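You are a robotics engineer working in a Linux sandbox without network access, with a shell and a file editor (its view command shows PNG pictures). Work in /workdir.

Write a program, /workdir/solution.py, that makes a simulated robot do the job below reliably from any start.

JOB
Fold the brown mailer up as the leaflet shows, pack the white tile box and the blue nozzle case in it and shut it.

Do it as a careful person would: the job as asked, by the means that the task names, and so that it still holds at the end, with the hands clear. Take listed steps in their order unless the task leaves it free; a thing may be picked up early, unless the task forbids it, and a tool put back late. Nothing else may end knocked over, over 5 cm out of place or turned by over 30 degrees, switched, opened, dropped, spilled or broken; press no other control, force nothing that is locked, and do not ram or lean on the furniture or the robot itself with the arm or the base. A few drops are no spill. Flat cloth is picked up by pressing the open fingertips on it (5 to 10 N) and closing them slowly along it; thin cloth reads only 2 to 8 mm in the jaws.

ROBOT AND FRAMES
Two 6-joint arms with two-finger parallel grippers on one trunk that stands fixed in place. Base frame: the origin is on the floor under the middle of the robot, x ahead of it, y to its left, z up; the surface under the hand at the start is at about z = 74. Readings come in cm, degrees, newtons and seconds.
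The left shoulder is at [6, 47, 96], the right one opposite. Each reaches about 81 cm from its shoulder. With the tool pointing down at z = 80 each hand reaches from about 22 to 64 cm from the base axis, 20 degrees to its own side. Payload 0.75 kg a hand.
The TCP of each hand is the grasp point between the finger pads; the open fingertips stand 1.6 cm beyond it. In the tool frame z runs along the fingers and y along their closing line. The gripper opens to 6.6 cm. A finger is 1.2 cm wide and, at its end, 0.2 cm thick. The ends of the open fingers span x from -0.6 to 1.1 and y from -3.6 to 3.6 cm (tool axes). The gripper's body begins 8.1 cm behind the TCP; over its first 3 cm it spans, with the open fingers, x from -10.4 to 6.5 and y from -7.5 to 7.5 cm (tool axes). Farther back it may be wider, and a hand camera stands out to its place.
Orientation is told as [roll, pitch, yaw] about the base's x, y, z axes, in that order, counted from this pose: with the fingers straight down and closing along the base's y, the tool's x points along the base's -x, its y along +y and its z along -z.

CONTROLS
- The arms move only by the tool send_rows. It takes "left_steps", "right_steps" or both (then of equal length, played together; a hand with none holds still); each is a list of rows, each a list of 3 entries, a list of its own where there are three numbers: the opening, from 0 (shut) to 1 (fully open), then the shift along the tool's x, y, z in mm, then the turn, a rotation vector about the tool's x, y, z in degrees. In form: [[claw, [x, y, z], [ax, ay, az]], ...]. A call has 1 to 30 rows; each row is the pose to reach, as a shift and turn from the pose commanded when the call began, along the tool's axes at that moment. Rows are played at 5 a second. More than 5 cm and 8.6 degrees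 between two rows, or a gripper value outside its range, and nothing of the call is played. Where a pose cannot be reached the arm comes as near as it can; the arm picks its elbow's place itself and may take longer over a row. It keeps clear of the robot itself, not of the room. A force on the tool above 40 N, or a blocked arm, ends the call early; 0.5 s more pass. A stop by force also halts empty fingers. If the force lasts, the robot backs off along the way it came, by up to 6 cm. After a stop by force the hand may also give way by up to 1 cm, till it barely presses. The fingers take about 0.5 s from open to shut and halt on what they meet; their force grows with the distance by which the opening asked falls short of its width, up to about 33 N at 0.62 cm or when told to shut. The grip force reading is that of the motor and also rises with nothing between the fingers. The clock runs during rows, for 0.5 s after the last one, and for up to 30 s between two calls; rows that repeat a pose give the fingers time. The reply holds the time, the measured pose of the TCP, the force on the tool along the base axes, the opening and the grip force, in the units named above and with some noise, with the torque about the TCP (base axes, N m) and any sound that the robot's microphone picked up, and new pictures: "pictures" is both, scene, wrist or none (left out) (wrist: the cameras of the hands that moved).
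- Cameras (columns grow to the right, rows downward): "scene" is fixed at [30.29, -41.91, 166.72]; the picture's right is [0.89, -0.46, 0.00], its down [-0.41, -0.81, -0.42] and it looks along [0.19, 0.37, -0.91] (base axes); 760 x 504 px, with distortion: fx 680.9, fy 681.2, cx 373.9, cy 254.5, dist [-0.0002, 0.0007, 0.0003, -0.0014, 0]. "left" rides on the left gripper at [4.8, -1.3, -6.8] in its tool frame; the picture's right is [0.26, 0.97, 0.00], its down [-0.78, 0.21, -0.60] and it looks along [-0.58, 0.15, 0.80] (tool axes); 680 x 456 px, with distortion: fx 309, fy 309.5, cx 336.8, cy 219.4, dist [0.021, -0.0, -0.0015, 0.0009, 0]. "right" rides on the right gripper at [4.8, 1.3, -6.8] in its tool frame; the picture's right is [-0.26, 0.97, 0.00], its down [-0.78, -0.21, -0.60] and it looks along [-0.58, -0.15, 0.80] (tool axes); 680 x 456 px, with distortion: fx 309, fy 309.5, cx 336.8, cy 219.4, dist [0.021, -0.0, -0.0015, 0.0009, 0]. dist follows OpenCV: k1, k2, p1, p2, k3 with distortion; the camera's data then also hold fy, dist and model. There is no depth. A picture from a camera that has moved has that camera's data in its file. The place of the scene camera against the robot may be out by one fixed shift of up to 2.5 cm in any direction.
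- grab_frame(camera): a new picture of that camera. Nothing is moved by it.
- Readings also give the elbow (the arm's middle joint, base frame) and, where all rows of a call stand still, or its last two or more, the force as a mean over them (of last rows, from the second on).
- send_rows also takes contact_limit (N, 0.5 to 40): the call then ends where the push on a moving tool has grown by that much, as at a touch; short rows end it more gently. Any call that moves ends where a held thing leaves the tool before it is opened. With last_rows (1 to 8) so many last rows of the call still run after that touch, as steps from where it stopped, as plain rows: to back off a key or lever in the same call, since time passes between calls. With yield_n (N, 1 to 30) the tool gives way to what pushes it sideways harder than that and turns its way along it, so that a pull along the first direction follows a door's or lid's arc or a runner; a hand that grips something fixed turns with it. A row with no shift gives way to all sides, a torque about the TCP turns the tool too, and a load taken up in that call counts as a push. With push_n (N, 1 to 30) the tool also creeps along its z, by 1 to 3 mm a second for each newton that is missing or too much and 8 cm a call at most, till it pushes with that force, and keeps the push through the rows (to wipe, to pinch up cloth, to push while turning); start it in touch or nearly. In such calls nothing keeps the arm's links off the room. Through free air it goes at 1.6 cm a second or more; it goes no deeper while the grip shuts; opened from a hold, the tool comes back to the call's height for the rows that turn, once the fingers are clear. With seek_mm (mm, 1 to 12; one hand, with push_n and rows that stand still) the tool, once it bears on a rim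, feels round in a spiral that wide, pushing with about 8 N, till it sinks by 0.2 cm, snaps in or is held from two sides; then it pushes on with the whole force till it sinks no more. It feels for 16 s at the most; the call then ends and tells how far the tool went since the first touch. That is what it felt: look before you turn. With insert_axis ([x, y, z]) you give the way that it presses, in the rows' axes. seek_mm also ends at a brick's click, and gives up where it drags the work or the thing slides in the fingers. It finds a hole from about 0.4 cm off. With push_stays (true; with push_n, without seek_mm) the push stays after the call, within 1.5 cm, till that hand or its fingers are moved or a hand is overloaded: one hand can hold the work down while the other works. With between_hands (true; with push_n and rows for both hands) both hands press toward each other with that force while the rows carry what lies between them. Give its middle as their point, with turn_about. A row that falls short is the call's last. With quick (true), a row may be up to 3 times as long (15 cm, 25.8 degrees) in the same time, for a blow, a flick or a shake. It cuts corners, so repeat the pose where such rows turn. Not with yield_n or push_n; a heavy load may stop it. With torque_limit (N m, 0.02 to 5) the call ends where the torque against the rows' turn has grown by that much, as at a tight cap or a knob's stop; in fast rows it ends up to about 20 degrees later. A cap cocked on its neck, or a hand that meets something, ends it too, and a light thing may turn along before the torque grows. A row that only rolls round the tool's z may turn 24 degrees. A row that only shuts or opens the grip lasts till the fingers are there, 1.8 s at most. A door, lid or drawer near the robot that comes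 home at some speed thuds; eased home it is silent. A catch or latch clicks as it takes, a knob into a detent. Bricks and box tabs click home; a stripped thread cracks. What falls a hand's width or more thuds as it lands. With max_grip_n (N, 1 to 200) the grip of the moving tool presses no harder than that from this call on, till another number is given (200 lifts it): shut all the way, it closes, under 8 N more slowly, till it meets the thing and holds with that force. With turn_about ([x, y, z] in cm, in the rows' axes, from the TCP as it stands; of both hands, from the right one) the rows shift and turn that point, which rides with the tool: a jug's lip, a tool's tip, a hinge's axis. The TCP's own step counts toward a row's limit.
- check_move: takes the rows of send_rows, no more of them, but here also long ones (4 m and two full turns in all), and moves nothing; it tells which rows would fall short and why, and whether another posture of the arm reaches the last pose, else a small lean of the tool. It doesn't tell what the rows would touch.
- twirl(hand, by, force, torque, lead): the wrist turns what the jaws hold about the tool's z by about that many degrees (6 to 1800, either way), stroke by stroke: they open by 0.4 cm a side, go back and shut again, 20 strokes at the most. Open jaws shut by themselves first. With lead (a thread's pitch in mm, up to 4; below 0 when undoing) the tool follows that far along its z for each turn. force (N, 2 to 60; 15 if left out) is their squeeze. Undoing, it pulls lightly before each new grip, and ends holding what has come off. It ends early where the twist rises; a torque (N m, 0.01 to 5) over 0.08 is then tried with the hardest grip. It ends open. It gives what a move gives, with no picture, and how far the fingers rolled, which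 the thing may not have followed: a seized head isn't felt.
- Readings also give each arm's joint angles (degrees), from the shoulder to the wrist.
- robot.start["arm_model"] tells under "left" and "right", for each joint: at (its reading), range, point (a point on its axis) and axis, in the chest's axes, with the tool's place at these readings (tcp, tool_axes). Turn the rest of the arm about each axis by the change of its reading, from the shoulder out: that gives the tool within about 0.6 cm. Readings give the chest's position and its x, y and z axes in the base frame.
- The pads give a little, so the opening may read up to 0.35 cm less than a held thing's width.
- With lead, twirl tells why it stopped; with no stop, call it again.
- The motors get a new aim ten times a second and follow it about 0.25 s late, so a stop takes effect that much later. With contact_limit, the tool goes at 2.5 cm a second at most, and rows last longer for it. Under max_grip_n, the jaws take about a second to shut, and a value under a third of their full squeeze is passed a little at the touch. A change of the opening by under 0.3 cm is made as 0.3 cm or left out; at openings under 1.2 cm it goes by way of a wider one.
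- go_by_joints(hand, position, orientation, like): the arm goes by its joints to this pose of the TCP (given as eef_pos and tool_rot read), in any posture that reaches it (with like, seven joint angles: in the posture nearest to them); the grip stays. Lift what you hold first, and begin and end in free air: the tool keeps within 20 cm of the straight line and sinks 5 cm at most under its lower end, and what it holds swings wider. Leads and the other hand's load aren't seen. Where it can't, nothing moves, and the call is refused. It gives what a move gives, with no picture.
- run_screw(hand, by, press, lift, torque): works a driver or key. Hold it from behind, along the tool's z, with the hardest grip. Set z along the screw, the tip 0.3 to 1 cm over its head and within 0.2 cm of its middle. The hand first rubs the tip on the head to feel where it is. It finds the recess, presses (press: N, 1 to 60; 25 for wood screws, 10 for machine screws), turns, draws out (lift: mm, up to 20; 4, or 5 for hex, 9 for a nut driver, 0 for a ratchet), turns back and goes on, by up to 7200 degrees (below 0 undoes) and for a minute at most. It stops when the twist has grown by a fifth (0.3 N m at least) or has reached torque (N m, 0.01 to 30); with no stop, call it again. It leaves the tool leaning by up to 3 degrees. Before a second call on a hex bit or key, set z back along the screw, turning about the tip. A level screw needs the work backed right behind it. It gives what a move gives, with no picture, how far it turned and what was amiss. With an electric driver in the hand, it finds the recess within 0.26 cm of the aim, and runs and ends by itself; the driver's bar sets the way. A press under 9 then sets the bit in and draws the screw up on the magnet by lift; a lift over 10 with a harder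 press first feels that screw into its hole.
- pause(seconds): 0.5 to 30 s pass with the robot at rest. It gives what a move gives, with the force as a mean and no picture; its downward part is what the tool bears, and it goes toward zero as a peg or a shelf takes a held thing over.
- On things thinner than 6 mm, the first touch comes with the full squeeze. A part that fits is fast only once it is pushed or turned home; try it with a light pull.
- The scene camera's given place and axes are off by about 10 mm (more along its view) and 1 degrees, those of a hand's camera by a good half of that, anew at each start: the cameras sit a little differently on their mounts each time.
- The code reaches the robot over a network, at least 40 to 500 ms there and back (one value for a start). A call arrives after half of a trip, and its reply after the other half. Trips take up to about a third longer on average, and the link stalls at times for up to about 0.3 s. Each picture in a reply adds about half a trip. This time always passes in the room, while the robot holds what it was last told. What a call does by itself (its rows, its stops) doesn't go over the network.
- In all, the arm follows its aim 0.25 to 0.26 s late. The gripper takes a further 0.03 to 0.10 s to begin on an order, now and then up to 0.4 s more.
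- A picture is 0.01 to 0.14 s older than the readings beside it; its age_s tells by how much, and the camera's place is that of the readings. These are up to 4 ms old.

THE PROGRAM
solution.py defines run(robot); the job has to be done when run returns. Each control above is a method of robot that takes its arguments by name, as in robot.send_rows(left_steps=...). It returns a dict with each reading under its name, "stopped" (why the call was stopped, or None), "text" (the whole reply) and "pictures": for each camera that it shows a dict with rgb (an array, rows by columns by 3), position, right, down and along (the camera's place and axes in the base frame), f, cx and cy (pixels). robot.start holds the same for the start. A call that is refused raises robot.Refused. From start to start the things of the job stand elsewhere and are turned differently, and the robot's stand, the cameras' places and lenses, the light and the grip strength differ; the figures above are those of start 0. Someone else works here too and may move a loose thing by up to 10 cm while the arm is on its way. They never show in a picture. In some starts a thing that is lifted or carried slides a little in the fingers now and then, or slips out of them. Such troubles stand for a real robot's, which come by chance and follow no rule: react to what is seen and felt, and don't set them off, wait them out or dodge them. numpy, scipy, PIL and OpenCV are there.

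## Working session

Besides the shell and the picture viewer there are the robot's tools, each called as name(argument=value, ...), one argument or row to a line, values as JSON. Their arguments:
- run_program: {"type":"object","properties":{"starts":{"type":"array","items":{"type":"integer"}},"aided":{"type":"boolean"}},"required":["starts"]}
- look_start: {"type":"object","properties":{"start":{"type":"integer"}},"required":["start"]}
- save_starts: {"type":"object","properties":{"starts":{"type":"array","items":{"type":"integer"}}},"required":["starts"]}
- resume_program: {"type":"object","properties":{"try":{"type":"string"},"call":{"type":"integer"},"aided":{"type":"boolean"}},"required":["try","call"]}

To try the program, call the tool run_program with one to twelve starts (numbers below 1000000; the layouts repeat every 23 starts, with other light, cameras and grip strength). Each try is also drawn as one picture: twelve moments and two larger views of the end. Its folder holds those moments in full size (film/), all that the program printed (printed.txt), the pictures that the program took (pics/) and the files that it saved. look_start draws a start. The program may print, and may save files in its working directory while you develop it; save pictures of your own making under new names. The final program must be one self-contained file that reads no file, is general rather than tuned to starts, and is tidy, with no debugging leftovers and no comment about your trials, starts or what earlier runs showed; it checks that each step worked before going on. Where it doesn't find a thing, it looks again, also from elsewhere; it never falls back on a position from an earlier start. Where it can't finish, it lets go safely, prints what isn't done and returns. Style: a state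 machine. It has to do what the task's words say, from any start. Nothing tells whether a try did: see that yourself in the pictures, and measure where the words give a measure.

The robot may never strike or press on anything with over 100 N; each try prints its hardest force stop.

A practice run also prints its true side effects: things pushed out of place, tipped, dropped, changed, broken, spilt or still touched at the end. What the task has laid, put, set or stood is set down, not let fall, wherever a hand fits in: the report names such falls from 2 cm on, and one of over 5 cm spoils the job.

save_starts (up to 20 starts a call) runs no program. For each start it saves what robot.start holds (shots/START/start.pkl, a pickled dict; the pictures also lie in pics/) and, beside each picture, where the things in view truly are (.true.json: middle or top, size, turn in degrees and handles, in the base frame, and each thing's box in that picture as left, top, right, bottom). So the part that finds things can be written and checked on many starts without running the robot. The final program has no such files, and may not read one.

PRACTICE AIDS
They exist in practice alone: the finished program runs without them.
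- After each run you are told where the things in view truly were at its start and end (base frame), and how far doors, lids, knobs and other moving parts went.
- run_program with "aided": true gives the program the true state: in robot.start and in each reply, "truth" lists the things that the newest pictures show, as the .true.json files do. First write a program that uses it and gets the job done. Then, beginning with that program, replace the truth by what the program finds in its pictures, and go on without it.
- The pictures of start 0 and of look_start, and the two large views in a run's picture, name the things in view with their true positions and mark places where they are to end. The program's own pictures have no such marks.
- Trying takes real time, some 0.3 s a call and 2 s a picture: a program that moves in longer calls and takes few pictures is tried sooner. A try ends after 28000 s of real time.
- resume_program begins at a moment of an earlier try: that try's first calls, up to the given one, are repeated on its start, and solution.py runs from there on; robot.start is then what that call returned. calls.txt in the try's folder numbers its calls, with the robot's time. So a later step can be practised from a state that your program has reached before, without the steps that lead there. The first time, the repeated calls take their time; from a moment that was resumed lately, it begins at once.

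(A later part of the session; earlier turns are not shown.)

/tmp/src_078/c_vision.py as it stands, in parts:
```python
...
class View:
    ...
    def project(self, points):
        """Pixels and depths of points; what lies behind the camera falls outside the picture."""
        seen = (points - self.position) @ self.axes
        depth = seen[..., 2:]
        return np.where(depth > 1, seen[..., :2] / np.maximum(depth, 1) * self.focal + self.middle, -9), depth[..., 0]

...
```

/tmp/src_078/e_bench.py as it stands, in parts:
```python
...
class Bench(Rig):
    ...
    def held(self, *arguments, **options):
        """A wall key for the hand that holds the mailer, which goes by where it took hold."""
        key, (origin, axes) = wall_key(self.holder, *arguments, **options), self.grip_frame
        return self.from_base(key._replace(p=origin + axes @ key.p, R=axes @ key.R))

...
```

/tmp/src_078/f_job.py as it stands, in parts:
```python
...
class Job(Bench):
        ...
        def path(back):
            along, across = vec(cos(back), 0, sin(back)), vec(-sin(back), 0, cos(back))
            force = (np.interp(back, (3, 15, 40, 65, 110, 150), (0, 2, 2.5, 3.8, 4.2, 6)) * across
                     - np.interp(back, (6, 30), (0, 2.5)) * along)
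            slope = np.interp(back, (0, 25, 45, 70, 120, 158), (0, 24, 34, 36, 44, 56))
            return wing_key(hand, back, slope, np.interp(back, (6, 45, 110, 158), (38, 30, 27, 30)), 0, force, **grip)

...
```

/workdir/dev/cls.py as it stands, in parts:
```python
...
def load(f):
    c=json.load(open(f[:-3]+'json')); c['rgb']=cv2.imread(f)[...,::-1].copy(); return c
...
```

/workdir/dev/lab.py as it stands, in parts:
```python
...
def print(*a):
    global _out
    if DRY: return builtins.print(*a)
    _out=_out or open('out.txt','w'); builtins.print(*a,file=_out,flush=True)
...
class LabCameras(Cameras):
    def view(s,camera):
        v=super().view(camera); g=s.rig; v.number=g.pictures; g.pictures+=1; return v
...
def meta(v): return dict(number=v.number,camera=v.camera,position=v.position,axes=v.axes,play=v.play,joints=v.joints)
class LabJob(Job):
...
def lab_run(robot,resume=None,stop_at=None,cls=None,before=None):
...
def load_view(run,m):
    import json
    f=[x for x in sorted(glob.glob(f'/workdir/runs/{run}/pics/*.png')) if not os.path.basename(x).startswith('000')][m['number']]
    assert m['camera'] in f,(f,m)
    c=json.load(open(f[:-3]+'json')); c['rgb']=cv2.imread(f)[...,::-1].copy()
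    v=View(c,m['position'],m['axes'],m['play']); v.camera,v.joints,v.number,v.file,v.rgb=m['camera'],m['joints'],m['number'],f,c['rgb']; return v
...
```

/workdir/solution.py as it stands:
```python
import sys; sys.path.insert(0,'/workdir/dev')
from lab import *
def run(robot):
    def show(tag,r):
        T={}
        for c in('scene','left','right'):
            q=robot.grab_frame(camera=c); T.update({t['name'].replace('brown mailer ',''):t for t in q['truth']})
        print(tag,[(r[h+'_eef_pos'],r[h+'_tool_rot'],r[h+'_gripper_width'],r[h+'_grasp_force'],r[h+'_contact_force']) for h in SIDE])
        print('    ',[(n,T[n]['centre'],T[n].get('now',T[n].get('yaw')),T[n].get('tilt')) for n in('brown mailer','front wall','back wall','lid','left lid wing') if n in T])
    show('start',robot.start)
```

```bash
cd /workdir; cat dev/lab.py; echo ------; cat dev/dry.py; echo ------; cat dev/proof.py; echo -----; cat dev/mont.py; echo ----; cat dev/ed.py
```

```text
"""development harness round the program in src/"""
import resource,sys,os,glob,pickle,builtins,copy,types,time,traceback
import numpy as np
np.set_printoptions(precision=2,suppress=True,linewidth=200)
sys.path.insert(0,'/workdir/dev')
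for _f in sorted(glob.glob(os.environ.get('SRC','/workdir/src')+'/*.py')): exec(compile(open(_f).read(),_f,'exec'),globals())
_out=None; DRY=False
def print(*a):
    global _out
    if DRY: return builtins.print(*a)
    _out=_out or open('out.txt','w'); builtins.print(*a,file=_out,flush=True)
SHORT={'front':'F','back':'B','lid':'L','tuck':'T'}
for _s in SIDE:
    for _n,_k in(('front ear','FE'),('back ear','BE'),('wing','W'),('outer','O'),('top','P'),('inner','I')): SHORT[f'{_s} {_n}']=_s[0]+_k
TRUE={'front wall':'front','back wall':'back','lid':'lid','tuck flap':'tuck'}
for _s in SIDE:
    for _n,_k in(('front ear','front ear'),('back ear','back ear'),('lid wing','wing'),('outer wall','outer'),('wall top','top'),('inner wall','inner')): TRUE[f'{_s} {_n}']=f'{_s} {_k}'
NAMES={TILES:'white tile box',NOZZLES:'blue nozzle case'}
class Stop(BaseException): pass
def where(depth=2):
    f=sys._getframe(depth); o=[]
    while f and len(o)<2:
        if f.f_code.co_filename.endswith(('e_bench.py','f_job.py')) and f.f_code.co_name not in('<lambda>','run'): o.append(f'{f.f_code.co_name}:{f.f_lineno}')
        f=f.f_back
    return '<'.join(o)
class LabCameras(Cameras):
    def view(s,camera):
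        v=super().view(camera); g=s.rig; v.number=g.pictures; g.pictures+=1; return v
    def sight(s,view):
        ok=super().sight(view); g=s.rig
        g.records.append(dict(kind='sight',n=g.n,ok=ok,views=[meta(view)],blank=s.blanks[-1],truth=g.T.get('brown mailer')))
        if not ok: print(f'   sight {view.camera} pic{view.number} REJECTED')
        return ok
    def calibrate(s):
        m=super().calibrate(); g=s.rig
        print('   calibrated',len(s.sightings),g.pose_error(m))
        for h,a in g.arms.items(): print('    ',h,a.errors)
        print('     scene',s.scene_errors); return m
def meta(v): return dict(number=v.number,camera=v.camera,position=v.position,axes=v.axes,play=v.play,joints=v.joints)
class LabJob(Job):
    stop_at=None; verbose=True
    def __init__(s,robot):
        s.n=0; s.pictures=0; s.A={}; s.T={}; s.last=dict(robot.start); s.last.pop('pictures',None); s.records=[]; s.fresh=set()
        super().__init__(robot); s.cameras.__class__=LabCameras; s.note(robot.start)
    def note(s,r):
        for t in r.get('truth',[]):
            s.T[t['name']]=t; n=t['name'].replace('brown mailer ','')
            if 'now' in t: s.A[TRUE.get(n,n)]=t['now']; s.fresh.add(TRUE.get(n,n))
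    def call(s,control,**k):
        if os.path.exists('/workdir/dev/deadline') and time.time()>float(open('/workdir/dev/deadline').read()): print('WALL CLOCK'); raise Stop()
        s.n+=1
        r=super().call(control,**k); s.last.update({k:v for k,v in r.items() if k not in('pictures','truth')})
        if control!='grab_frame': s.fresh=set()
        s.note(r)
        ex=[l for l in r.get('text','').split('\n') if l and not l.startswith(('time','left_','right_','chest','left joints','right joints','stops so far'))]
        if ex and control!='grab_frame': print('  !!',s.n,ex)
        if control=='send_rows' and s.verbose: s.show(where(),*[h for h in SIDE if h+'_steps' in k])
        return r
    def angles_text(s): return ' '.join(f"{SHORT.get(k,k)}={v:.0f}{'' if k in s.fresh else '?'}" for k,v in s.A.items() if abs(v)>1.5 and not(s.mailer and s.mailer.doubt.get(k,1)<.1 and abs(v-s.mailer[k])<6))
    def show(s,tag='',*hands):
        o=f" #{s.n} {s.last.get('time'):.0f}s {tag}"
        for h in hands: o+=f" |{h[0]}{s.at(h).round(1)} d{-s.lag(h).round(1)} F{(s.axes.T@s.last[h+'_contact_force']).round(0).astype(int)} w{s.last[h+'_gripper_width']}"
        m=s.T.get('brown mailer')
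        if m and s.mailer: o+=' |'+s.pose_error(s.mailer)
        print(o,s.angles_text())
    def pose_error(s,m):
        t=s.T.get('brown mailer')
        if not t: return f'at {m.origin[:2]} {m.yaw:.1f}'
        return f"err{(m.origin[:2]-t['centre'][:2]).round(1)} {wrap(m.yaw-t['yaw']-90):.0f}"+(f" tilt{t['tilt']}" if t['tilt'] else '')
    def look(s,*hands,**k):
        known=copy.deepcopy(s.mailer); views=[]; real=s.cameras.view
        def spy(c): views.append(real(c)); return views[-1]
        s.cameras.view=spy; t0=time.process_time()
        try: return super().look(*hands,**k)
        finally:
            del s.cameras.view; m=s.mailer; dt=time.process_time()-t0
            s.records.append(dict(kind='look',n=s.n,state=s.state.name,where=where(),known=known,views=[meta(v) for v in views],k=k,seen=copy.deepcopy(m),A={c:s.A[c] for c in s.fresh},truth=s.T.get('brown mailer'),keys={h:(s.arms[h].tip(s.arms[h].measured),s.arms[h].width) for h in SIDE}))
            o=[]
            for c in CREASES:
                if m.doubt[c]>.1 or abs(s.A.get(c,m[c])-m[c])>6:
                    tr=f'/{s.A[c]:.0f}' if c in s.fresh else ''
                    o.append(f"{SHORT[c]}={m[c]:.0f}{tr}"+('!' if tr and abs(s.A[c]-m[c])>6 else ''))
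            print(f"LOOK #{s.n} p{views[0].number if views else ''} {where()} {''.join(h[0] for h in hands)} {s.pose_error(m)} mis{[round(m.misfit(v)) for v in views]} {' '.join(o)} ({dt:.1f}s)")
    def spot_thing(s,thing,cameras,middle,reach,*a):
        n0=s.pictures; p=super().spot_thing(thing,cameras,middle,reach,*a); t=s.T.get(NAMES[thing])
        print(f"SPOT #{s.n} p{n0}-{s.pictures-1} {where()} {thing.name}",'NONE' if not p else f"{p.p} {p.yaw:.0f}"+(f" err{(p.p[:2]-t['centre'][:2]).round(2)} {wrap(p.yaw-t['yaw'],180):.0f}" if t else ''))
        return p
    def find(s,*things):
        n0=s.pictures
        try: return super().find(*things)
        finally:
            for thing in things:
                p=s.places[thing]; t=s.T.get(NAMES[thing])
                print(f"FIND #{s.n} p{n0}-{s.pictures-1} {thing.name}",'NONE' if not p else f"{p.p} {p.yaw:.0f}"+(f" err{(p.p[:2]-t['centre'][:2]).round(2)} {wrap(p.yaw-t['yaw'],180):.0f}" if t else ''))
    def choose_workplace(s):
        w=super().choose_workplace(); print('   workplace',w.origin); return w
    def steps(s):
        def wrapped(state,f):
            def g():
                s.checkpoint()
                if s.stop_at==state.name: raise Stop()
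                print(f"== {state.name} #{s.n} {s.last.get('time'):.0f}s {time.strftime('%H:%M')}",s.angles_text())
                try: return f()
                except Trouble as e:
                    print('TROUBLE',e,'at',[f'{x.name}:{x.lineno}' for x in traceback.extract_tb(e.__traceback__) if '/src' in x.filename][-5:]); raise
            return g
        return {k:wrapped(k,f) for k,f in super().steps().items()}
    def checkpoint(s):
        if DRY: return
        keep={k:s.__dict__.pop(k) for k in('robot','records')}
        pickle.dump(s,open(f'ck_{s.n}_{s.state.name}.pkl','wb')); s.__dict__.update(keep)
        pickle.dump(s.records,open('records.pkl','wb'))
def lab_run(robot,resume=None,stop_at=None,cls=None,before=None):
    if resume:
        g=pickle.load(open(glob.glob(f'/workdir/runs/{resume[0]}/ck_{resume[1]}_*.pkl')[0],'rb')); g.robot=robot; g.records=[]; g.pictures=0
        if cls: g.__class__=cls
    else: g=(cls or LabJob)(robot)
    g.stop_at=stop_at
    try:
        if before: before(g)
        g.run()
    except Stop: pass
    finally:
        print(f"== END #{g.n} {g.last.get('time')}s {g.state.name} tries",{k.name:v for k,v in g.attempts.items() if v>1},g.angles_text(),f'cpu {time.process_time():.0f} rss {resource.getrusage(0).ru_maxrss//1024}',time.strftime('%H:%M'))
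        g.checkpoint()
def load_view(run,m):
    import json
    f=[x for x in sorted(glob.glob(f'/workdir/runs/{run}/pics/*.png')) if not os.path.basename(x).startswith('000')][m['number']]
    assert m['camera'] in f,(f,m)
    c=json.load(open(f[:-3]+'json')); c['rgb']=cv2.imread(f)[...,::-1].copy()
    v=View(c,m['position'],m['axes'],m['play']); v.camera,v.joints,v.number,v.file,v.rgb=m['camera'],m['joints'],m['number'],f,c['rgb']; return v
def auto_resume(robot,*cands,**k):
    """pick the checkpoint whose pose matches robot.start"""
    def d(c):
        g=pickle.load(open(glob.glob(f'/workdir/runs/{c[0]}/ck_{c[1]}_*.pkl')[0],'rb'))
        return sum(norm(np.array(g.last[h+'_eef_pos'])-robot.start[h+'_eef_pos']) for h in SIDE)+abs(g.last['time']-robot.start['time'])/10
    lab_run(robot,resume=min(cands,key=d),**k)
------
import sys; sys.path.insert(0,'/workdir/dev')
import lab; lab.DRY=True
from lab import *
import geo,json
def truths(i):
    T={}
    for c in('left','right','scene'):
        d=json.load(open(f'/workdir/shots/{i}/pics/000_{c}.true.json')); T.update({t['name']:t for t in d['things']})
    return T
class Fake:
    class Refused(Exception): pass
    def __init__(s,start): s.start=start
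class DryCameras(Cameras):
    def view(s,camera):
        g=s.rig; g.t+=.5; g.pictures+=1
        if camera!='scene': return None
        if not hasattr(s,'sv'):
            s.sv=View(g.robot.start['pictures']['scene'],*s.scene,vec(1,1,1.5,1,1,1)); ch,_=g.real.adjust([s.sv],np.full(6,1e-3)); s.sv=s.sv.moved(ch[-6:])
        return s.sv
    def sight(s,v): return True
    def calibrate(s): return s.rig.mailer or s.rig.real
class DryJob(Job):
    def __init__(s,i,verbose=False):
        s.T=truths(i); m=s.T['brown mailer']; s.real=Mailer(vec(*m['centre'][:2],74),wrap(m['yaw']+90)); s.t=0; s.pictures=0; s.verbose=verbose
        s.things={t:Place(vec(*s.T[n]['centre'][:2],74),s.T[n]['yaw']) for t,n in NAMES.items() if n in s.T}; s.low=[]; s.carried=None; s.calls=0; s.said=set()
        super().__init__(Fake(pickle.load(open(f'/workdir/shots/{i}/start.pkl','rb')))); s.cameras.__class__=DryCameras
    def call(s,control,**k):
        for a in s.arms.values(): a.measured=a.goal.copy(); a.width=max(a.grip*6.6,.3)
        s.calls+=1; s.t+=.8+.2*len(k.get('left_steps') or k.get('right_steps') or []); return {'stopped':None,'text':''}
    def look(s,*hands,**k):
        s.mailer.angles={k:np.float64(v) for k,v in s.mailer.angles.items()}; s.t+=1.5*(1+len(hands)); s.pictures+=1+len(hands); return 0
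    def make_room(s):
        if os.environ.get('WP'):
            x,y,a=map(float,os.environ['WP'].split(',')); s.workplace=Mailer(vec(x,y,74),a); s.things={TILES:Place(vec(40,42,74),0),NOZZLES:Place(vec(40,-42,74),0)}; s.places=dict(s.things); return
        return super().make_room()
    def spot_thing(s,thing,*a): s.t+=.5; s.pictures+=1; return s.things.get(thing) if sys._getframe(1).f_code.co_name!='set_down' or len(a[0])==2 else None
    def find(s,*things):
        s.stand_back(*LOOKOUTS[0]); s.places.update({t:s.things[t] for t in things})
    def check_grip(s,*a): pass
    def pick(s,thing):
        s.carried=thing; return super().pick(thing)
    def pull_nearer(s,hand,thing):
        super().pull_nearer(hand,thing); p=s.origin+s.axes@s.at(hand); p[2]=74; print('   pulled',thing.name,s.things[thing].p,'->',p); s.things[thing]=s.things[thing]._replace(p=p)
    def set_down(s,hand,thing,key):
        p=s.origin+s.axes@(key.p+.45*key.R[:,0]); p[2]=74; new=Place(p,heading(s.axes@key.R[:,0])); 
        if s.state is State.CLEAR: print('   park',thing.name,s.things[thing].p[:2],'->',p[:2],hand)
        s.things[thing]=new; super().set_down(hand,thing,key); s.carried=None
    def latch(s,hand): super().latch(hand); return True
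    def play(s,plan,**k):
        travel=sys._getframe(1).f_code.co_name=='travel'; a={SHORT[c]:v for c,v in s.mailer.angles.items()} if s.mailer else {}; worst={}; ap=99
        def bad(n,v): worst[n]=min(round(v,1),worst.get(n,99))
        n=len(next(iter(plan.values())))
        for i in range(n-1,-1,-1 if travel else -3):
            K={h:(*s.local(*s.arms[h].tip(plan[h][i][0])),plan[h][i][1]) if h in plan else s.key(h)[:3] for h in SIDE}
            if norm(K['left'][0]-K['right'][0])<35: ap=min(ap,geo.apart(K['left'],K['right']))
            for h in plan:
                if K[h][0][2]>22: continue
                if travel and a:
                    for m,v in geo.clear(*K[h],h,a,1.0).items(): bad(h[0]+':'+m,v)
                P=np.vstack(list(geo.cloud(*K[h],h).values())); W=P@s.axes.T+s.origin
                if W[:,0].min()<17.6: bad(h[0]+':trunk',W[:,0].min())
                if s.state.name not in('SURVEY','CLEAR','CENTRE') and not s.carried: s.low.append(P[P[:,2]<3.3][::5])
                for t,pl in s.things.items():
                    if t is s.carried: continue
                    U=(W-pl.p)@rot(pl.yaw*EZ); d=np.linalg.norm(np.maximum(np.abs(U-t.height/2*EZ)-vec(*t[1:])/2,0),axis=1).min()
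                    if d<1.2: bad(h[0]+':'+t.name,d)
                for nm,t in s.T.items():
                    if 'leaflet' in nm and 'size' in t and len(t['size'])==3:
                        U=(W-t['centre'])@rot(t['yaw']*EZ); d=np.maximum(np.linalg.norm(np.maximum(np.abs(U)-vec(*t['size'])/2,0),axis=1),U@unit(vec(0,-26.5,19.3))).min()
                        if d<5: bad(h[0]+':leaflet',d)
        if worst or ap<2.5:
            line=('   PATH ' if travel else '   go ')+where()+f' apart {ap} '+geo.fmt(worst)
            if line not in s.said: print(line); s.said.add(line)
        return super().play(plan,**k)
    def steps(s):
        def wrapped(state,f):
            def g():
                if s.stop_at==state.name: raise Stop()
                if s.verbose: print(f"== {state.name} {s.t:.0f}s calls {s.calls} pics {s.pictures}")
                try: return f()
                except Trouble as e:
                    print('TROUBLE',e,'at',[f'{x.name}:{x.lineno}' for x in traceback.extract_tb(e.__traceback__) if '/src' in x.filename][-5:]); raise Stop()
            return g
        return {k:wrapped(k,f) for k,f in super().steps().items()}
if __name__=='__main__':
    stop=sys.argv[1]
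    for i in map(int,sys.argv[2:]):
        g=DryJob(i,len(sys.argv)==3); g.stop_at=stop; print(f'--- layout {i} blank {g.real.origin[:2]} {g.real.yaw:.0f}',[p.p[:2] for p in g.things.values()])
        try: g.run()
        except Stop: pass
        if g.workplace: print(f'   end {g.state.name} t={g.t:.0f} workplace {g.workplace.origin[:2]} {g.workplace.yaw:.0f}')
        if g.low: pickle.dump(np.vstack(g.low),open('/tmp/low.pkl','wb'))
------
import sys,glob,cv2,json,os,numpy as np
run=sys.argv[1]; rows=[]
def crop(f,p,r):
    im=cv2.imread(f); c=json.load(open(f[:-3]+'json')); d=np.array(p)-c['position']
    z=d@c['along']; u=int(c['cx']+c['f']*(d@c['right'])/z); v=int(c['cy']+c['f']*(d@c['down'])/z); h=int(c['f']*r/z)
    im=cv2.copyMakeBorder(im,400,400,400,400,0); return cv2.resize(im[v+400-h:v+400+h,u+400-h:u+400+h],(170,170),interpolation=cv2.INTER_CUBIC)
for d in sorted(glob.glob(f'/workdir/runs/{run}_*')):
    P=sorted(glob.glob(d+'/pics/*.png')); sc=[f for f in P if 'scene' in f]
    L=[f for f in P if 'left' in f]; R=[f for f in P if 'right' in f]
    m=[36.5,0,77]
    row=np.hstack([crop(sc[-5],m,11),crop(sc[-1],m,11),crop(L[-1],m,12),crop(R[-1],m,12)])
    cv2.putText(row,d.split('start')[1],(2,14),0,.5,(0,255,255),1); rows.append(row)
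while len(rows)%2: rows.append(0*rows[0])
cv2.imwrite('/tmp/a.png',np.vstack([np.hstack(rows[i:i+2]) for i in range(0,len(rows),2)]))
-----
import sys,cv2,json,numpy as np
d=sys.argv[1]; r=float(sys.argv[2]); names=sys.argv[3:]
def crop(f,p,r,S=400):
    im=cv2.imread(f); c=json.load(open(f[:-3]+'json')); d=np.array(p)-c['position']
    z=d@c['along']; u=int(c['cx']+c['f']*(d@c['right'])/z); v=int(c['cy']+c['f']*(d@c['down'])/z); h=int(c['f']*r/z)
    h=min(h,390); u=int(np.clip(u,0,im.shape[1])); v=int(np.clip(v,0,im.shape[0]))
    im=cv2.copyMakeBorder(im,400,400,400,400,0); im=cv2.resize(im[v+400-h:v+400+h,u+400-h:u+400+h],(S,S),interpolation=cv2.INTER_CUBIC)
    cv2.putText(im,f.split('/')[-1][:-4],(2,14),0,.5,(0,255,255),1); return im
ims=[crop(f'/workdir/runs/{d}/pics/{n}.png',[38,0,78],r) for n in names]
while len(ims)%4: ims.append(0*ims[0])
cv2.imwrite('/tmp/a.png',np.vstack([np.hstack(ims[i:i+4]) for i in range(0,len(ims),4)]))
----
def sub(f,a,b,n=1):
    s=open(f).read(); assert s.count(a)>=1,(f,a); assert n!=1 or s.count(a)==1,(f,a,s.count(a)); open(f,'w').write(s.replace(a,b))
def between(f,a,b,new):
    s=open(f).read(); i=s.index(a); j=s.index(b,i+1); open(f,'w').write(s[:i]+new+s[j:])
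A,B,C,D,E,F=('/workdir/src/'+x for x in('a_motion.py','b_mailer.py','c_vision.py','d_cameras.py','e_bench.py','f_job.py'))
```

```bash
cd /workdir; cp /tmp/final_078.py solution.py; python3 dev/proof.py 078; ls runs | tail -30; cat runs/078_start113/printed.txt; sed -n 140,175p runs/078_start113/calls.txt | cut -c1-200
```

```text
069_start119
069_start120
069_start121
069_start122
069_start130
070_start113
070_start119
072_start119
073_start119
074_start119
075_start119
076_start119
077_start119
078_start113
078_start119
078_start200
078_start201
078_start202
078_start203
078_start204
078_start205
078_start206
078_start207
078_start208
078_start209
079_start113
079_start201
080_start113
081_start113
082_start113
Could not fold the back wall up: the fingers missed the card.
Could not fold the back wall up: a pose is out of the right arm's reach.
Could not fold the back wall up: a pose is out of the right arm's reach.
Could not fold the back wall up: a pose is out of the right arm's reach.
Could not fold the back wall up: a pose is out of the right arm's reach.
Not done: fold the back wall up; fold the right ears in; fold the left ears in; fold and lock the left side wall; set the back wall upright; fold and lock the right side wall; press both side walls home; pack the tile box; pack the nozzle case; see that both things lie clear of the lid's flaps; bend the lid's right wing; bend the lid's left wing; bend the tuck flap; shut the lid.
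140 194.0 s send_rows
141 195.0 s send_rows
142 196.2 s send_rows
143 198.0 s send_rows
144 204.7 s send_rows
145 206.0 s send_rows
146 208.0 s send_rows
147 209.4 s send_rows
148 210.4 s send_rows
149 212.4 s send_rows
150 216.0 s send_rows
151 218.3 s send_rows
152 220.1 s send_rows
153 221.9 s send_rows
154 224.1 s send_rows
155 227.1 s send_rows
156 229.2 s send_rows
157 229.2 s grab_frame
158 230.3 s send_rows
159 231.7 s send_rows
160 233.1 s send_rows
161 234.3 s send_rows
162 235.5 s send_rows
163 237.9 s send_rows
164 239.1 s send_rows
165 241.5 s send_rows
166 246.1 s send_rows
167 246.2 s grab_frame
168 246.4 s grab_frame
169 246.5 s grab_frame
170 249.6 s send_rows
171 250.6 s send_rows
172 251.8 s send_rows
173 252.8 s send_rows
174 255.0 s send_rows
175 255.1 s grab_frame
```

View /tmp/a.png

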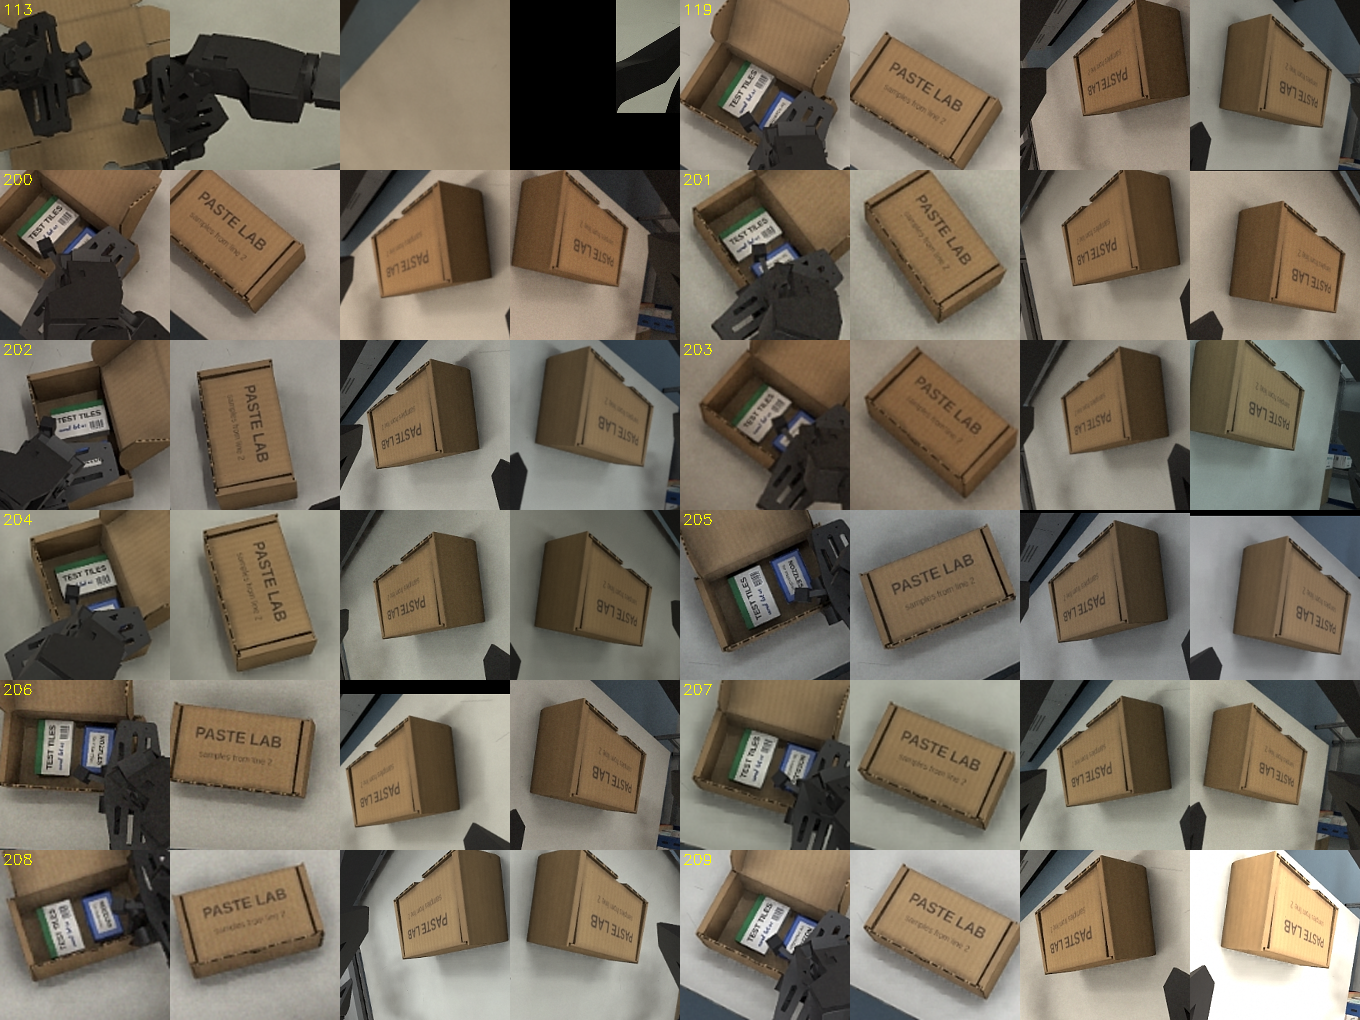

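```bash
cd /workdir; cat > solution.py <<'EOF'
import sys; sys.path.insert(0,'/workdir/dev')
from lab import *
class J(LabJob):
    def slip_under(s,hand,key,tilt):
        a=s.cameras.view(hand); ka=(s.arms[hand].tip(s.arms[hand].measured),s.arms[hand].width)
        s.go({s.holder: [s.held(), s.held(tilt=tilt)]}, turn=3)
        t=s.cameras.view(hand)
        s.go({hand: [key]})
        s.go({s.holder: [s.held(), s.held(88, press=13)]}, turn=3)
        b=s.cameras.view(hand); kb=(s.arms[hand].tip(s.arms[hand].measured),s.arms[hand].width)
        s.records.append(dict(kind='under',n=s.n,hand=hand,views=[meta(a),meta(t),meta(b)],keys=[ka,kb]))
        print('UNDER',hand,a.number,t.number,b.number)
def run(robot): lab_run(robot,resume=('079_start113',146),stop_at='SEAT',cls=J)
EOF
ls runs/079_start113/*.pkl
```

```text
runs/079_start113/ck_0_SURVEY.pkl
runs/079_start113/ck_119_FRONT.pkl
runs/079_start113/ck_146_BACK.pkl
runs/079_start113/ck_175_RIGHT_EARS.pkl
runs/079_start113/ck_29_CLEAR.pkl
runs/079_start113/ck_73_CENTRE.pkl
runs/079_start113/ck_81_CENTRE.pkl
runs/079_start113/ck_81_CLEAR.pkl
runs/079_start113/ck_94_CALIBRATE.pkl
runs/079_start113/records.pkl
```

resume_program(
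  try="079_start113",
  call=146,
  aided=true,
)

```text
start 113: the program crashed; ended at 221 s after 0 calls; force stops 0; side effects: lab mailer front is still touched; picture: runs/083_start113/film.png
truly, at the start (base frame, cm): brown mailer middle [38.8, -25.5, 74.1], turned -75.0 degrees; white tile box middle [54.4, 12.9, 74.8], turned -83.0 degrees; brown mailer inside top [39.2, -25.4, 74.3], turned -75.0 degrees; blue nozzle case middle [50.3, -38.6, 74.9], turned -85.0 degrees; brown mailer left inner wall middle [34.2, -8.0, 74.1], turned to -0.0 degrees (shut 90.0, open 0.0); brown mailer left wall top middle [35.1, -11.2, 74.1], turned to -0.0 degrees (shut 90.0, open 0.0); brown mailer right front ear middle [34.1, -37.1, 74.1], turned to -0.0 degrees (shut 90.0, open 0.0); brown mailer front wall middle [31.4, -27.5, 74.1], turned to 0.0 degrees (shut 90.0, open 0.0); brown mailer left outer wall middle [35.9, -14.5, 74.1], turned to -0.0 degrees (shut 90.0, open 0.0); brown mailer right outer wall middle [41.7, -36.6, 74.1], turned to -0.0 degrees (shut 90.0, open 0.0); brown mailer left front ear middle [29.0, -17.8, 74.1], turned to -0.0 degrees (shut 90.0, open 0.0); brown mailer right wall top middle [42.6, -39.8, 74.1], turned to -0.0 degrees (shut 90.0, open 0.0); brown mailer right inner wall middle [43.4, -43.0, 74.1], turned to -0.0 degrees (shut 90.0, open 0.0); brown mailer left back ear middle [43.6, -13.9, 74.1], turned to 0.0 degrees (shut 90.0, open 0.0); brown mailer right back ear middle [48.7, -33.3, 74.1], turned to 0.0 degrees (shut 90.0, open 0.0); brown mailer back wall middle [46.3, -23.6, 74.1], turned to -0.0 degrees (shut 90.0, open 0.0)
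truly, at the end (base frame, cm): brown mailer middle [35.6, -0.1, 74.1], turned -88.0 degrees; white tile box middle [53.9, 32.1, 74.8], turned -25.0 degrees; brown mailer inside top [36.0, -0.1, 74.3], turned -88.0 degrees; blue nozzle case middle [53.1, -39.9, 74.9], turned -155.0 degrees; brown mailer front wall middle [30.8, -0.3, 77.2], turned to 87.6 degrees (shut 90.0, open 0.0); brown mailer right front ear middle [31.1, -10.3, 77.0], turned to 0.0 degrees (shut 90.0, open 0.0); brown mailer left front ear middle [30.5, 9.8, 77.0], turned to 0.0 degrees (shut 90.0, open 0.0); brown mailer right outer wall middle [35.9, -11.5, 74.2], turned to 0.1 degrees (shut 90.0, open 0.0); brown mailer left outer wall middle [35.2, 11.3, 74.2], turned to 0.1 degrees (shut 90.0, open 0.0); brown mailer left back ear middle [42.8, 10.1, 74.2], turned to 0.1 degrees (shut 90.0, open 0.0); brown mailer left wall top middle [35.1, 14.7, 74.2], turned to 0.2 degrees (shut 90.0, open 0.0); brown mailer right wall top middle [36.0, -14.9, 74.2], turned to 0.4 degrees (shut 90.0, open 0.0); brown mailer back wall middle [43.3, 0.1, 74.2], turned to 0.0 degrees (shut 90.0, open 0.0); brown mailer right back ear middle [43.4, -9.9, 74.2], turned to 0.1 degrees (shut 90.0, open 0.0); brown mailer left inner wall middle [35.0, 18.0, 74.2], turned to 0.0 degrees (shut 90.0, open 0.0); brown mailer right inner wall middle [36.1, -18.2, 74.2], turned to 0.1 degrees (shut 90.0, open 0.0)
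truly, parts that move: brown mailer left inner wall turns from 90 (shut) to 0 (open) degrees: -0 at the start, -0.3 to -0 on the way, 0 at the end; brown mailer left wall top turns from 90 (shut) to 0 (open) degrees: -0 at the start, -0.2 to 0.2 on the way, 0.2 at the end; brown mailer right front ear turns from 90 (shut) to 0 (open) degrees: -0 at the start, -0 to -0 on the way, 0 at the end; brown mailer front wall turns from 90 (shut) to 0 (open) degrees: 0 at the start, 0 to 87.6 on the way, 87.6 at the end; brown mailer left outer wall turns from 90 (shut) to 0 (open) degrees: -0 at the start, -0 to 0.2 on the way, 0.1 at the end; brown mailer right outer wall turns from 90 (shut) to 0 (open) degrees: -0 at the start, -0 to 0.1 on the way, 0.1 at the end; brown mailer left front ear turns from 90 (shut) to 0 (open) degrees: -0 at the start, -0 to -0 on the way, 0 at the end; brown mailer right wall top turns from 90 (shut) to 0 (open) degrees: -0 at the start, -0.3 to 0.4 on the way, 0.4 at the end
Traceback (most recent call last):
  File "/workdir/src/f_job.py", line 79, in run
    self.state = steps[self.state]() or order[order.index(self.state) + 1]
                 ~~~~~~~~~~~~~~~~~^^
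  File "/workdir/dev/lab.py", line 100, in g
    s.checkpoint()
    ~~~~~~~~~~~~^^
  File "/workdir/dev/lab.py", line 111, in checkpoint
    pickle.dump(s,open(f'ck_{s.n}_{s.state.name}.pkl','wb')); s.__dict__.update(keep)
    ~~~~~~~~~~~^^^^^^^^^^^^^^^^^^^^^^^^^^^^^^^^^^^^^^^^^^^^^
_pickle.PicklingError: Can't pickle <class '<run_path>.J'>: import of module '<run_path>' failed

During handling of the above exception, another exception occurred:

Traceback (most recent call last):
  File "/workdir/dev/lab.py", line 121, in lab_run
    g.run()
    ~~~~~^^
  File "/workdir/src/f_job.py", line 80, in run
    except (Trouble, self.robot.Refused) as trouble:
                     ^^^^^^^^^^
AttributeError: 'J' object has no attribute 'robot'

During handling of the above exception, another exception occurred:

Traceback (most recent call last):
  File "solution.py", line 13, in run
    def run(robot): lab_run(robot,resume=('079_start113',146),stop_at='SEAT',cls=J)
                    ~~~~~~~^^^^^^^^^^^^^^^^^^^^^^^^^^^^^^^^^^^^^^^^^^^^^^^^^^^^^^^^
  File "/workdir/dev/lab.py", line 125, in lab_run
    g.checkpoint()
    ~~~~~~~~~~~~^^
  File "/workdir/dev/lab.py", line 110, in checkpoint
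    keep={k:s.__dict__.pop(k) for k in('robot','records')}
            ~~~~~~~~~~~~~~^^^
KeyError: 'robot'
```

```bash
cd /workdir; cat > solution.py <<'EOF'
import sys; sys.path.insert(0,'/workdir/dev')
from lab import *
def slip_under(s,hand,key,tilt):
    a=s.cameras.view(hand); ka=(s.arms[hand].tip(s.arms[hand].measured),s.arms[hand].width)
    s.go({s.holder: [s.held(), s.held(tilt=tilt)]}, turn=3)
    t=s.cameras.view(hand)
    s.go({hand: [key]})
    s.go({s.holder: [s.held(), s.held(88, press=13)]}, turn=3)
    b=s.cameras.view(hand); kb=(s.arms[hand].tip(s.arms[hand].measured),s.arms[hand].width)
    s.records.append(dict(kind='under',n=s.n,hand=hand,views=[meta(a),meta(t),meta(b)],keys=[ka,kb]))
    print('UNDER',hand,a.number,t.number,b.number)
LabJob.slip_under=slip_under
def run(robot): lab_run(robot,resume=('079_start113',146),stop_at='SEAT')
EOF
```

```text
(no output)
```

resume_program(
  try="079_start113",
  call=146,
  aided=true,
)

```text
start 113: the program ran to its end; ended at 478 s after 160 calls; force stops 0; side effects: lab mailer front is still touched; picture: runs/084_start113/film.png
truly, at the start (base frame, cm): brown mailer middle [38.8, -25.5, 74.1], turned -75.0 degrees; white tile box middle [54.4, 12.9, 74.8], turned -83.0 degrees; brown mailer inside top [39.2, -25.4, 74.3], turned -75.0 degrees; blue nozzle case middle [50.3, -38.6, 74.9], turned -85.0 degrees; brown mailer left inner wall middle [34.2, -8.0, 74.1], turned to -0.0 degrees (shut 90.0, open 0.0); brown mailer left wall top middle [35.1, -11.2, 74.1], turned to -0.0 degrees (shut 90.0, open 0.0); brown mailer right front ear middle [34.1, -37.1, 74.1], turned to -0.0 degrees (shut 90.0, open 0.0); brown mailer front wall middle [31.4, -27.5, 74.1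], turned to 0.0 degrees (shut 90.0, open 0.0); brown mailer left outer wall middle [35.9, -14.5, 74.1], turned to -0.0 degrees (shut 90.0, open 0.0); brown mailer right outer wall middle [41.7, -36.6, 74.1], turned to -0.0 degrees (shut 90.0, open 0.0); brown mailer left front ear middle [29.0, -17.8, 74.1], turned to -0.0 degrees (shut 90.0, open 0.0); brown mailer right wall top middle [42.6, -39.8, 74.1], turned to -0.0 degrees (shut 90.0, open 0.0); brown mailer right inner wall middle [43.4, -43.0, 74.1], turned to -0.0 degrees (shut 90.0, open 0.0); brown mailer left back ear middle [43.6, -13.9, 74.1], turned to 0.0 degrees (shut 90.0, open 0.0); brown mailer right back ear middle [48.7, -33.3, 74.1], turned to 0.0 degrees (shut 90.0, open 0.0); brown mailer back wall middle [46.3, -23.6, 74.1], turned to -0.0 degrees (shut 90.0, open 0.0)
truly, at the end (base frame, cm): brown mailer middle [36.3, 0.1, 74.2], turned -89.0 degrees; white tile box middle [53.9, 32.1, 74.8], turned -25.0 degrees; brown mailer inside top [36.7, 0.1, 74.3], turned -89.0 degrees; blue nozzle case middle [53.1, -39.9, 74.9], turned -155.0 degrees; brown mailer left front ear middle [33.6, 8.1, 77.0], turned to 89.4 degrees (shut 90.0, open 0.0); brown mailer left wall top middle [36.2, 8.1, 80.2], turned to 92.1 degrees (shut 90.0, open 0.0); brown mailer left inner wall middle [36.2, 7.7, 77.3], turned to 87.2 degrees (shut 90.0, open 0.0); brown mailer left outer wall middle [36.2, 8.4, 77.2], turned to 89.5 degrees (shut 90.0, open 0.0); brown mailer front wall middle [31.7, 0.0, 77.2], turned to 90.3 degrees (shut 90.0, open 0.0); brown mailer left back ear middle [38.9, 8.1, 77.1], turned to 89.4 degrees (shut 90.0, open 0.0); brown mailer back wall middle [41.0, 0.1, 77.2], turned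 to 89.2 degrees (shut 90.0, open 0.0); brown mailer right lid wing middle [44.3, -9.2, 83.3], turned to 1.2 degrees (shut 90.0, open 0.0); brown mailer left lid wing middle [43.7, 9.5, 83.8], turned to 17.5 degrees (shut 90.0, open 0.0); brown mailer right front ear middle [33.8, -8.0, 77.0], turned to 89.4 degrees (shut 90.0, open 0.0); brown mailer right inner wall middle [36.4, -7.6, 77.4], turned to 95.9 degrees (shut 90.0, open 0.0); brown mailer right wall top middle [36.4, -7.9, 80.3], turned to 83.4 degrees (shut 90.0, open 0.0)
truly, parts that move: brown mailer left inner wall turns from 90 (shut) to 0 (open) degrees: -0 at the start, -0 to 113 on the way, 87.2 at the end; brown mailer left wall top turns from 90 (shut) to 0 (open) degrees: -0 at the start, -0 to 98.6 on the way, 92.1 at the end; brown mailer right front ear turns from 90 (shut) to 0 (open) degrees: -0 at the start, -0.3 to 172 on the way, 89.4 at the end; brown mailer front wall turns from 90 (shut) to 0 (open) degrees: 0 at the start, 0 to 134.6 on the way, 90.3 at the end; brown mailer left outer wall turns from 90 (shut) to 0 (open) degrees: -0 at the start, -0 to 90.5 on the way, 89.5 at the end; brown mailer right outer wall turns from 90 (shut) to 0 (open) degrees: -0 at the start, -0 to 90.4 on the way, 89.6 at the end; brown mailer left front ear turns from 90 (shut) to 0 (open) degrees: -0 at the start, -0.3 to 172 on the way, 89.4 at the end; brown mailer right wall top turns from 90 (shut) to 0 (open) degrees: -0 at the start, -0 to 98.8 on the way, 83.4 at the end
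```

```bash
cd /workdir; grep -B6 '^UNDER' runs/084_start113/out.txt | cut -c1-220; cat > dev/under.py <<'EOF'
import sys; sys.path.insert(0,'/workdir/dev')
import lab; lab.DRY=True
from lab import *
rows=[]
for run in sys.argv[1:]:
    for r in pickle.load(open(f'/workdir/runs/{run}/records.pkl','rb')):
        if r['kind']!='under': continue
        row=[]
        for m in r['views']:
            v=load_view(run,m); im=v.rgb[...,::-1].copy()
            (p,R),w=r['keys'][0 if m is r['views'][0] else -1]
            if m is not r['views'][1] or len(r['views'])==2:
              for s in(1,-1):
                q=p+.45*R[:,0]+s*w/2*R[:,1]; px=v.project(q)[0]; cv2.circle(im,tuple(int(x) for x in px),3,(0,0,255),1)
            row.append(cv2.resize(im[100:420,120:560],(440,320)))
        rows.append(np.hstack(row))
cv2.imwrite('/tmp/a.png',np.vstack(rows))
EOF
python3 dev/under.py 084_start113
```

```text
== BACK #146 221s 06:04 F=88
 #147 225s raise_back:337 |l[15.4 12.9  1.8] d[-0.1  0.  -0.1] F[-10   4   5] w3.28 |err[ 0.5 -0.1] -2 F=88
 #149 227s raise_back:338 |r[-4.7 -5.2  4.7] d[-0.1  0.4  0.3] F[ 6  8 -2] w0.2 |err[0.6 0.2] -1 tilt7 F=89
 #151 229s raise_back:338 |l[15.5  9.1  1.8] d[ 0.  -0.1 -0.1] F[-11   6   5] w3.28 |err[0.5 0.3] -1 tilt7 F=89
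 #152 230s raise_back:338 |r[-5.  -5.   3.9] d[-0.2 -0.2  0.1] F[6 7 9] w0.2 |err[0.5 0.6] 1 F=86 lW=7
UNDER left 0 1 2
--
== LEFT_SIDE #215 340s 06:10 rFE=90 F=89 lFE=91 lBE=62 rBE=65 B=58 lW=18 L=-46
 #216 344s roll_side:489<fold_side:465 |l[ 0.3 22.8  7.3] d[-0.1 -0.2  0.3] F[ 8 -3 -8] w0.32 |err[ 0.6 -0. ] -0 rFE=90 F=89 lFE=91 lBE=62 rBE=65 B=58 lW=18? L=-46?
 #217 345s roll_side:490<fold_side:465 |l[ 0.5 22.8  0.7] d[ 0.  -0.2  0. ] F[-5  1  6] w0.0 |err[ 0.6 -0. ] -0 rFE=90 F=89 lFE=91 lBE=62 rBE=65 B=58 lW=18? L=-46?
 #219 347s roll_side:491<fold_side:465 |r[-5.  -5.6  4.2] d[ 0.  -0.2 -0.1] F[ 8  8 -6] w0.16 |err[0.7 0.1] 2 tilt9 rFE=90 F=88 rO=8 lFE=91 lBE=62 rBE=65 B=58 lW=18? L=-46?
 #221 349s roll_side:491<fold_side:465 |l[ 0.5 19.1  0.8] d[ 0.1 -0.1  0.1] F[-4  4  6] w0.0 |err[0.7 0.2] 2 tilt9 rFE=90 F=88 rO=8 lFE=91 lBE=62 rBE=65 B=58 lW=18? L=-46?
 #222 351s roll_side:491<fold_side:465 |r[-5.2 -5.4  3.5] d[-0.1 -0.6 -0.4] F[5 9 7] w0.16 |err[0.8 0.4] 2 lI=6 lP=7 rFE=90 F=87 lO=12 lFE=91 lBE=62 rBE=65 B=58 lW=18? L=-46?
UNDER left 14 15 16
--
 #280 440s flatten_ear:453<fold_side:459 |l[-4.7  4.9  3.6] d[-0.   0.1 -0.2] F[ 1 -2 14] w0.2 |r[ 2.3 -6.7  8.4] d[ 0.  -0.  -0.2] F[ 0  0 -8] w0.0 |err[ 0.4 -0. ] -0 rFE=90 F=90 rBE=91 B=88 lW=18? L=-46
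 #281 442s roll_side:489<fold_side:465 |r[  0.4 -22.9   7.1] d[-0.1  0.1  0.1] F[ 9  1 -6] w0.0 |err[ 0.4 -0. ] 1 rFE=90 F=90 rBE=91? B=88 lW=18 L=-46
 #282 444s roll_side:490<fold_side:465 |r[  0.5 -22.9   0.8] d[0.1 0.1 0.1] F[-6 -1  5] w0.0 |err[ 0.4 -0. ] 1 rFE=90 F=90 rBE=91? B=88 lW=18 L=-46?
 #284 446s roll_side:491<fold_side:465 |l[-4.7  5.6  4.2] d[-0.   0.2 -0.1] F[  8 -10  -8] w0.16 |err[ 0.4 -0.1] 1 tilt8 rFE=90 F=90 rBE=91? B=88 lW=18 L=-46
 #286 448s roll_side:491<fold_side:465 |r[  0.7 -19.3   0.6] d[ 0.3 -0.1 -0.1] F[-6 -4  6] w0.0 |err[ 0.3 -0.3] 1 tilt8 rFE=90 F=90 rBE=90 B=88 lW=18 L=-46
 #287 449s roll_side:491<fold_side:465 |l[-4.7  5.4  3.6] d[ 0.1  0.6 -0.2] F[  7 -10   7] w0.2 |err[ 0.3 -0.6] -0 tilt2 rFE=90 F=89 rO=10 rP=6 rI=6 rBE=90 B=88 lW=18 L=-46
UNDER right 22 23 24
```

View /tmp/a.png

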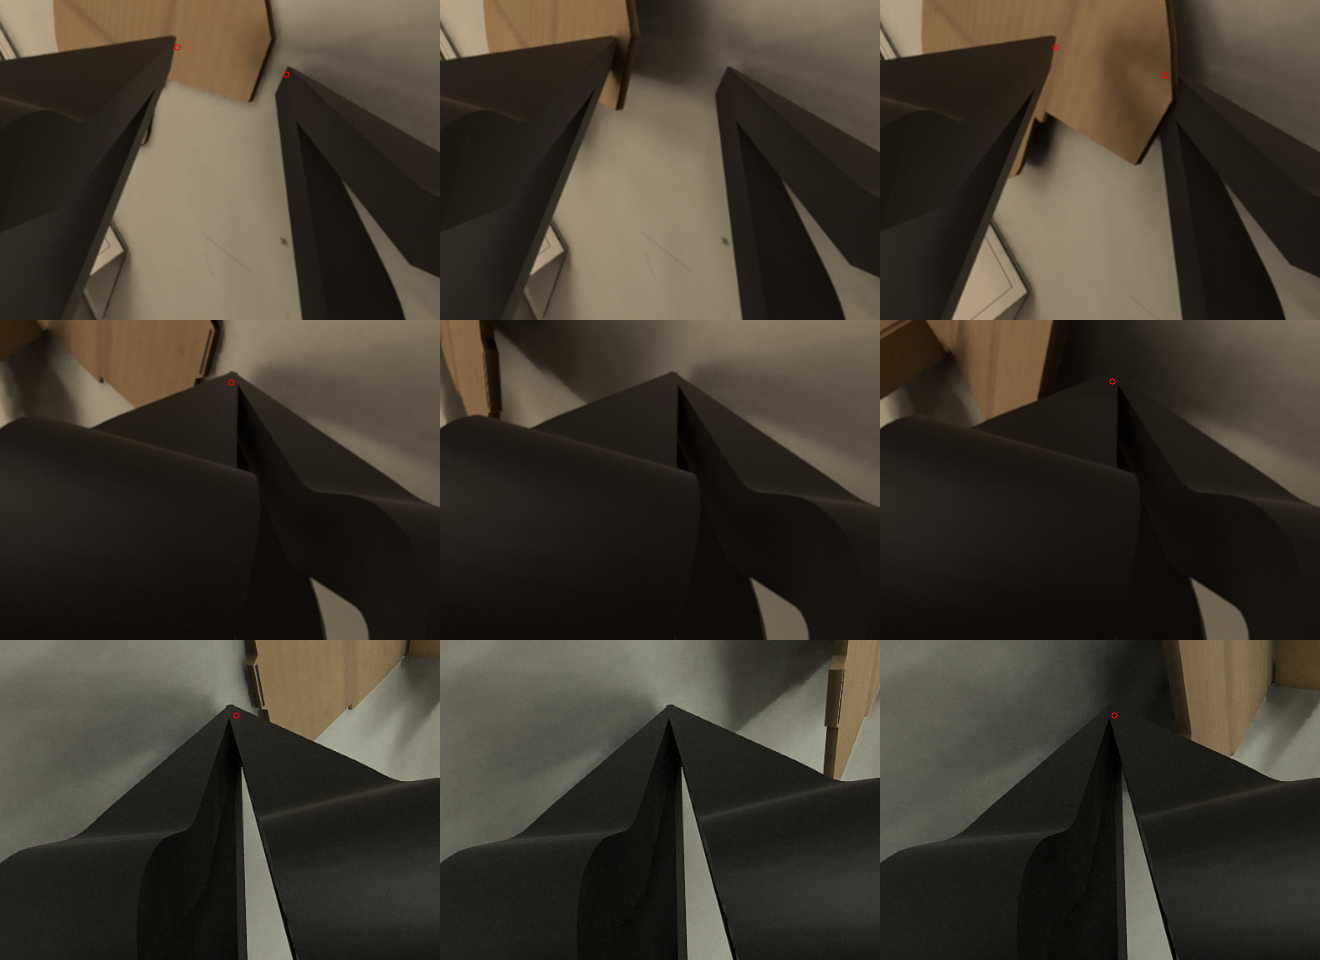

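```bash
cd /workdir; cat > dev/under2.py <<'EOF'
import sys; sys.path.insert(0,'/workdir/dev')
import lab; lab.DRY=True
from lab import *
rows=[]
for run in sys.argv[1:]:
    for r in pickle.load(open(f'/workdir/runs/{run}/records.pkl','rb')):
        if r['kind']!='under': continue
        m=r['views'][1]
        v=load_view(run,m); im=v.rgb[...,::-1].copy()
        (p,R),w=r['keys'][0]
        c=np.zeros_like(im); c[v.card]=(0,128,255); c[v.table]=(200,200,200)
        b=cv2.applyColorMap(np.clip((v.brown+.5)*128,0,255).astype(np.uint8),cv2.COLORMAP_JET)
        l=cv2.applyColorMap(np.clip(v.light*200,0,255).astype(np.uint8),cv2.COLORMAP_JET)
        rows.append(np.hstack([x[0:300,150:490] for x in(im,c,b,l)]))
cv2.imwrite('/tmp/a.png',np.vstack(rows))
EOF
python3 dev/under2.py 084_start113
```

```text
(no output)
```

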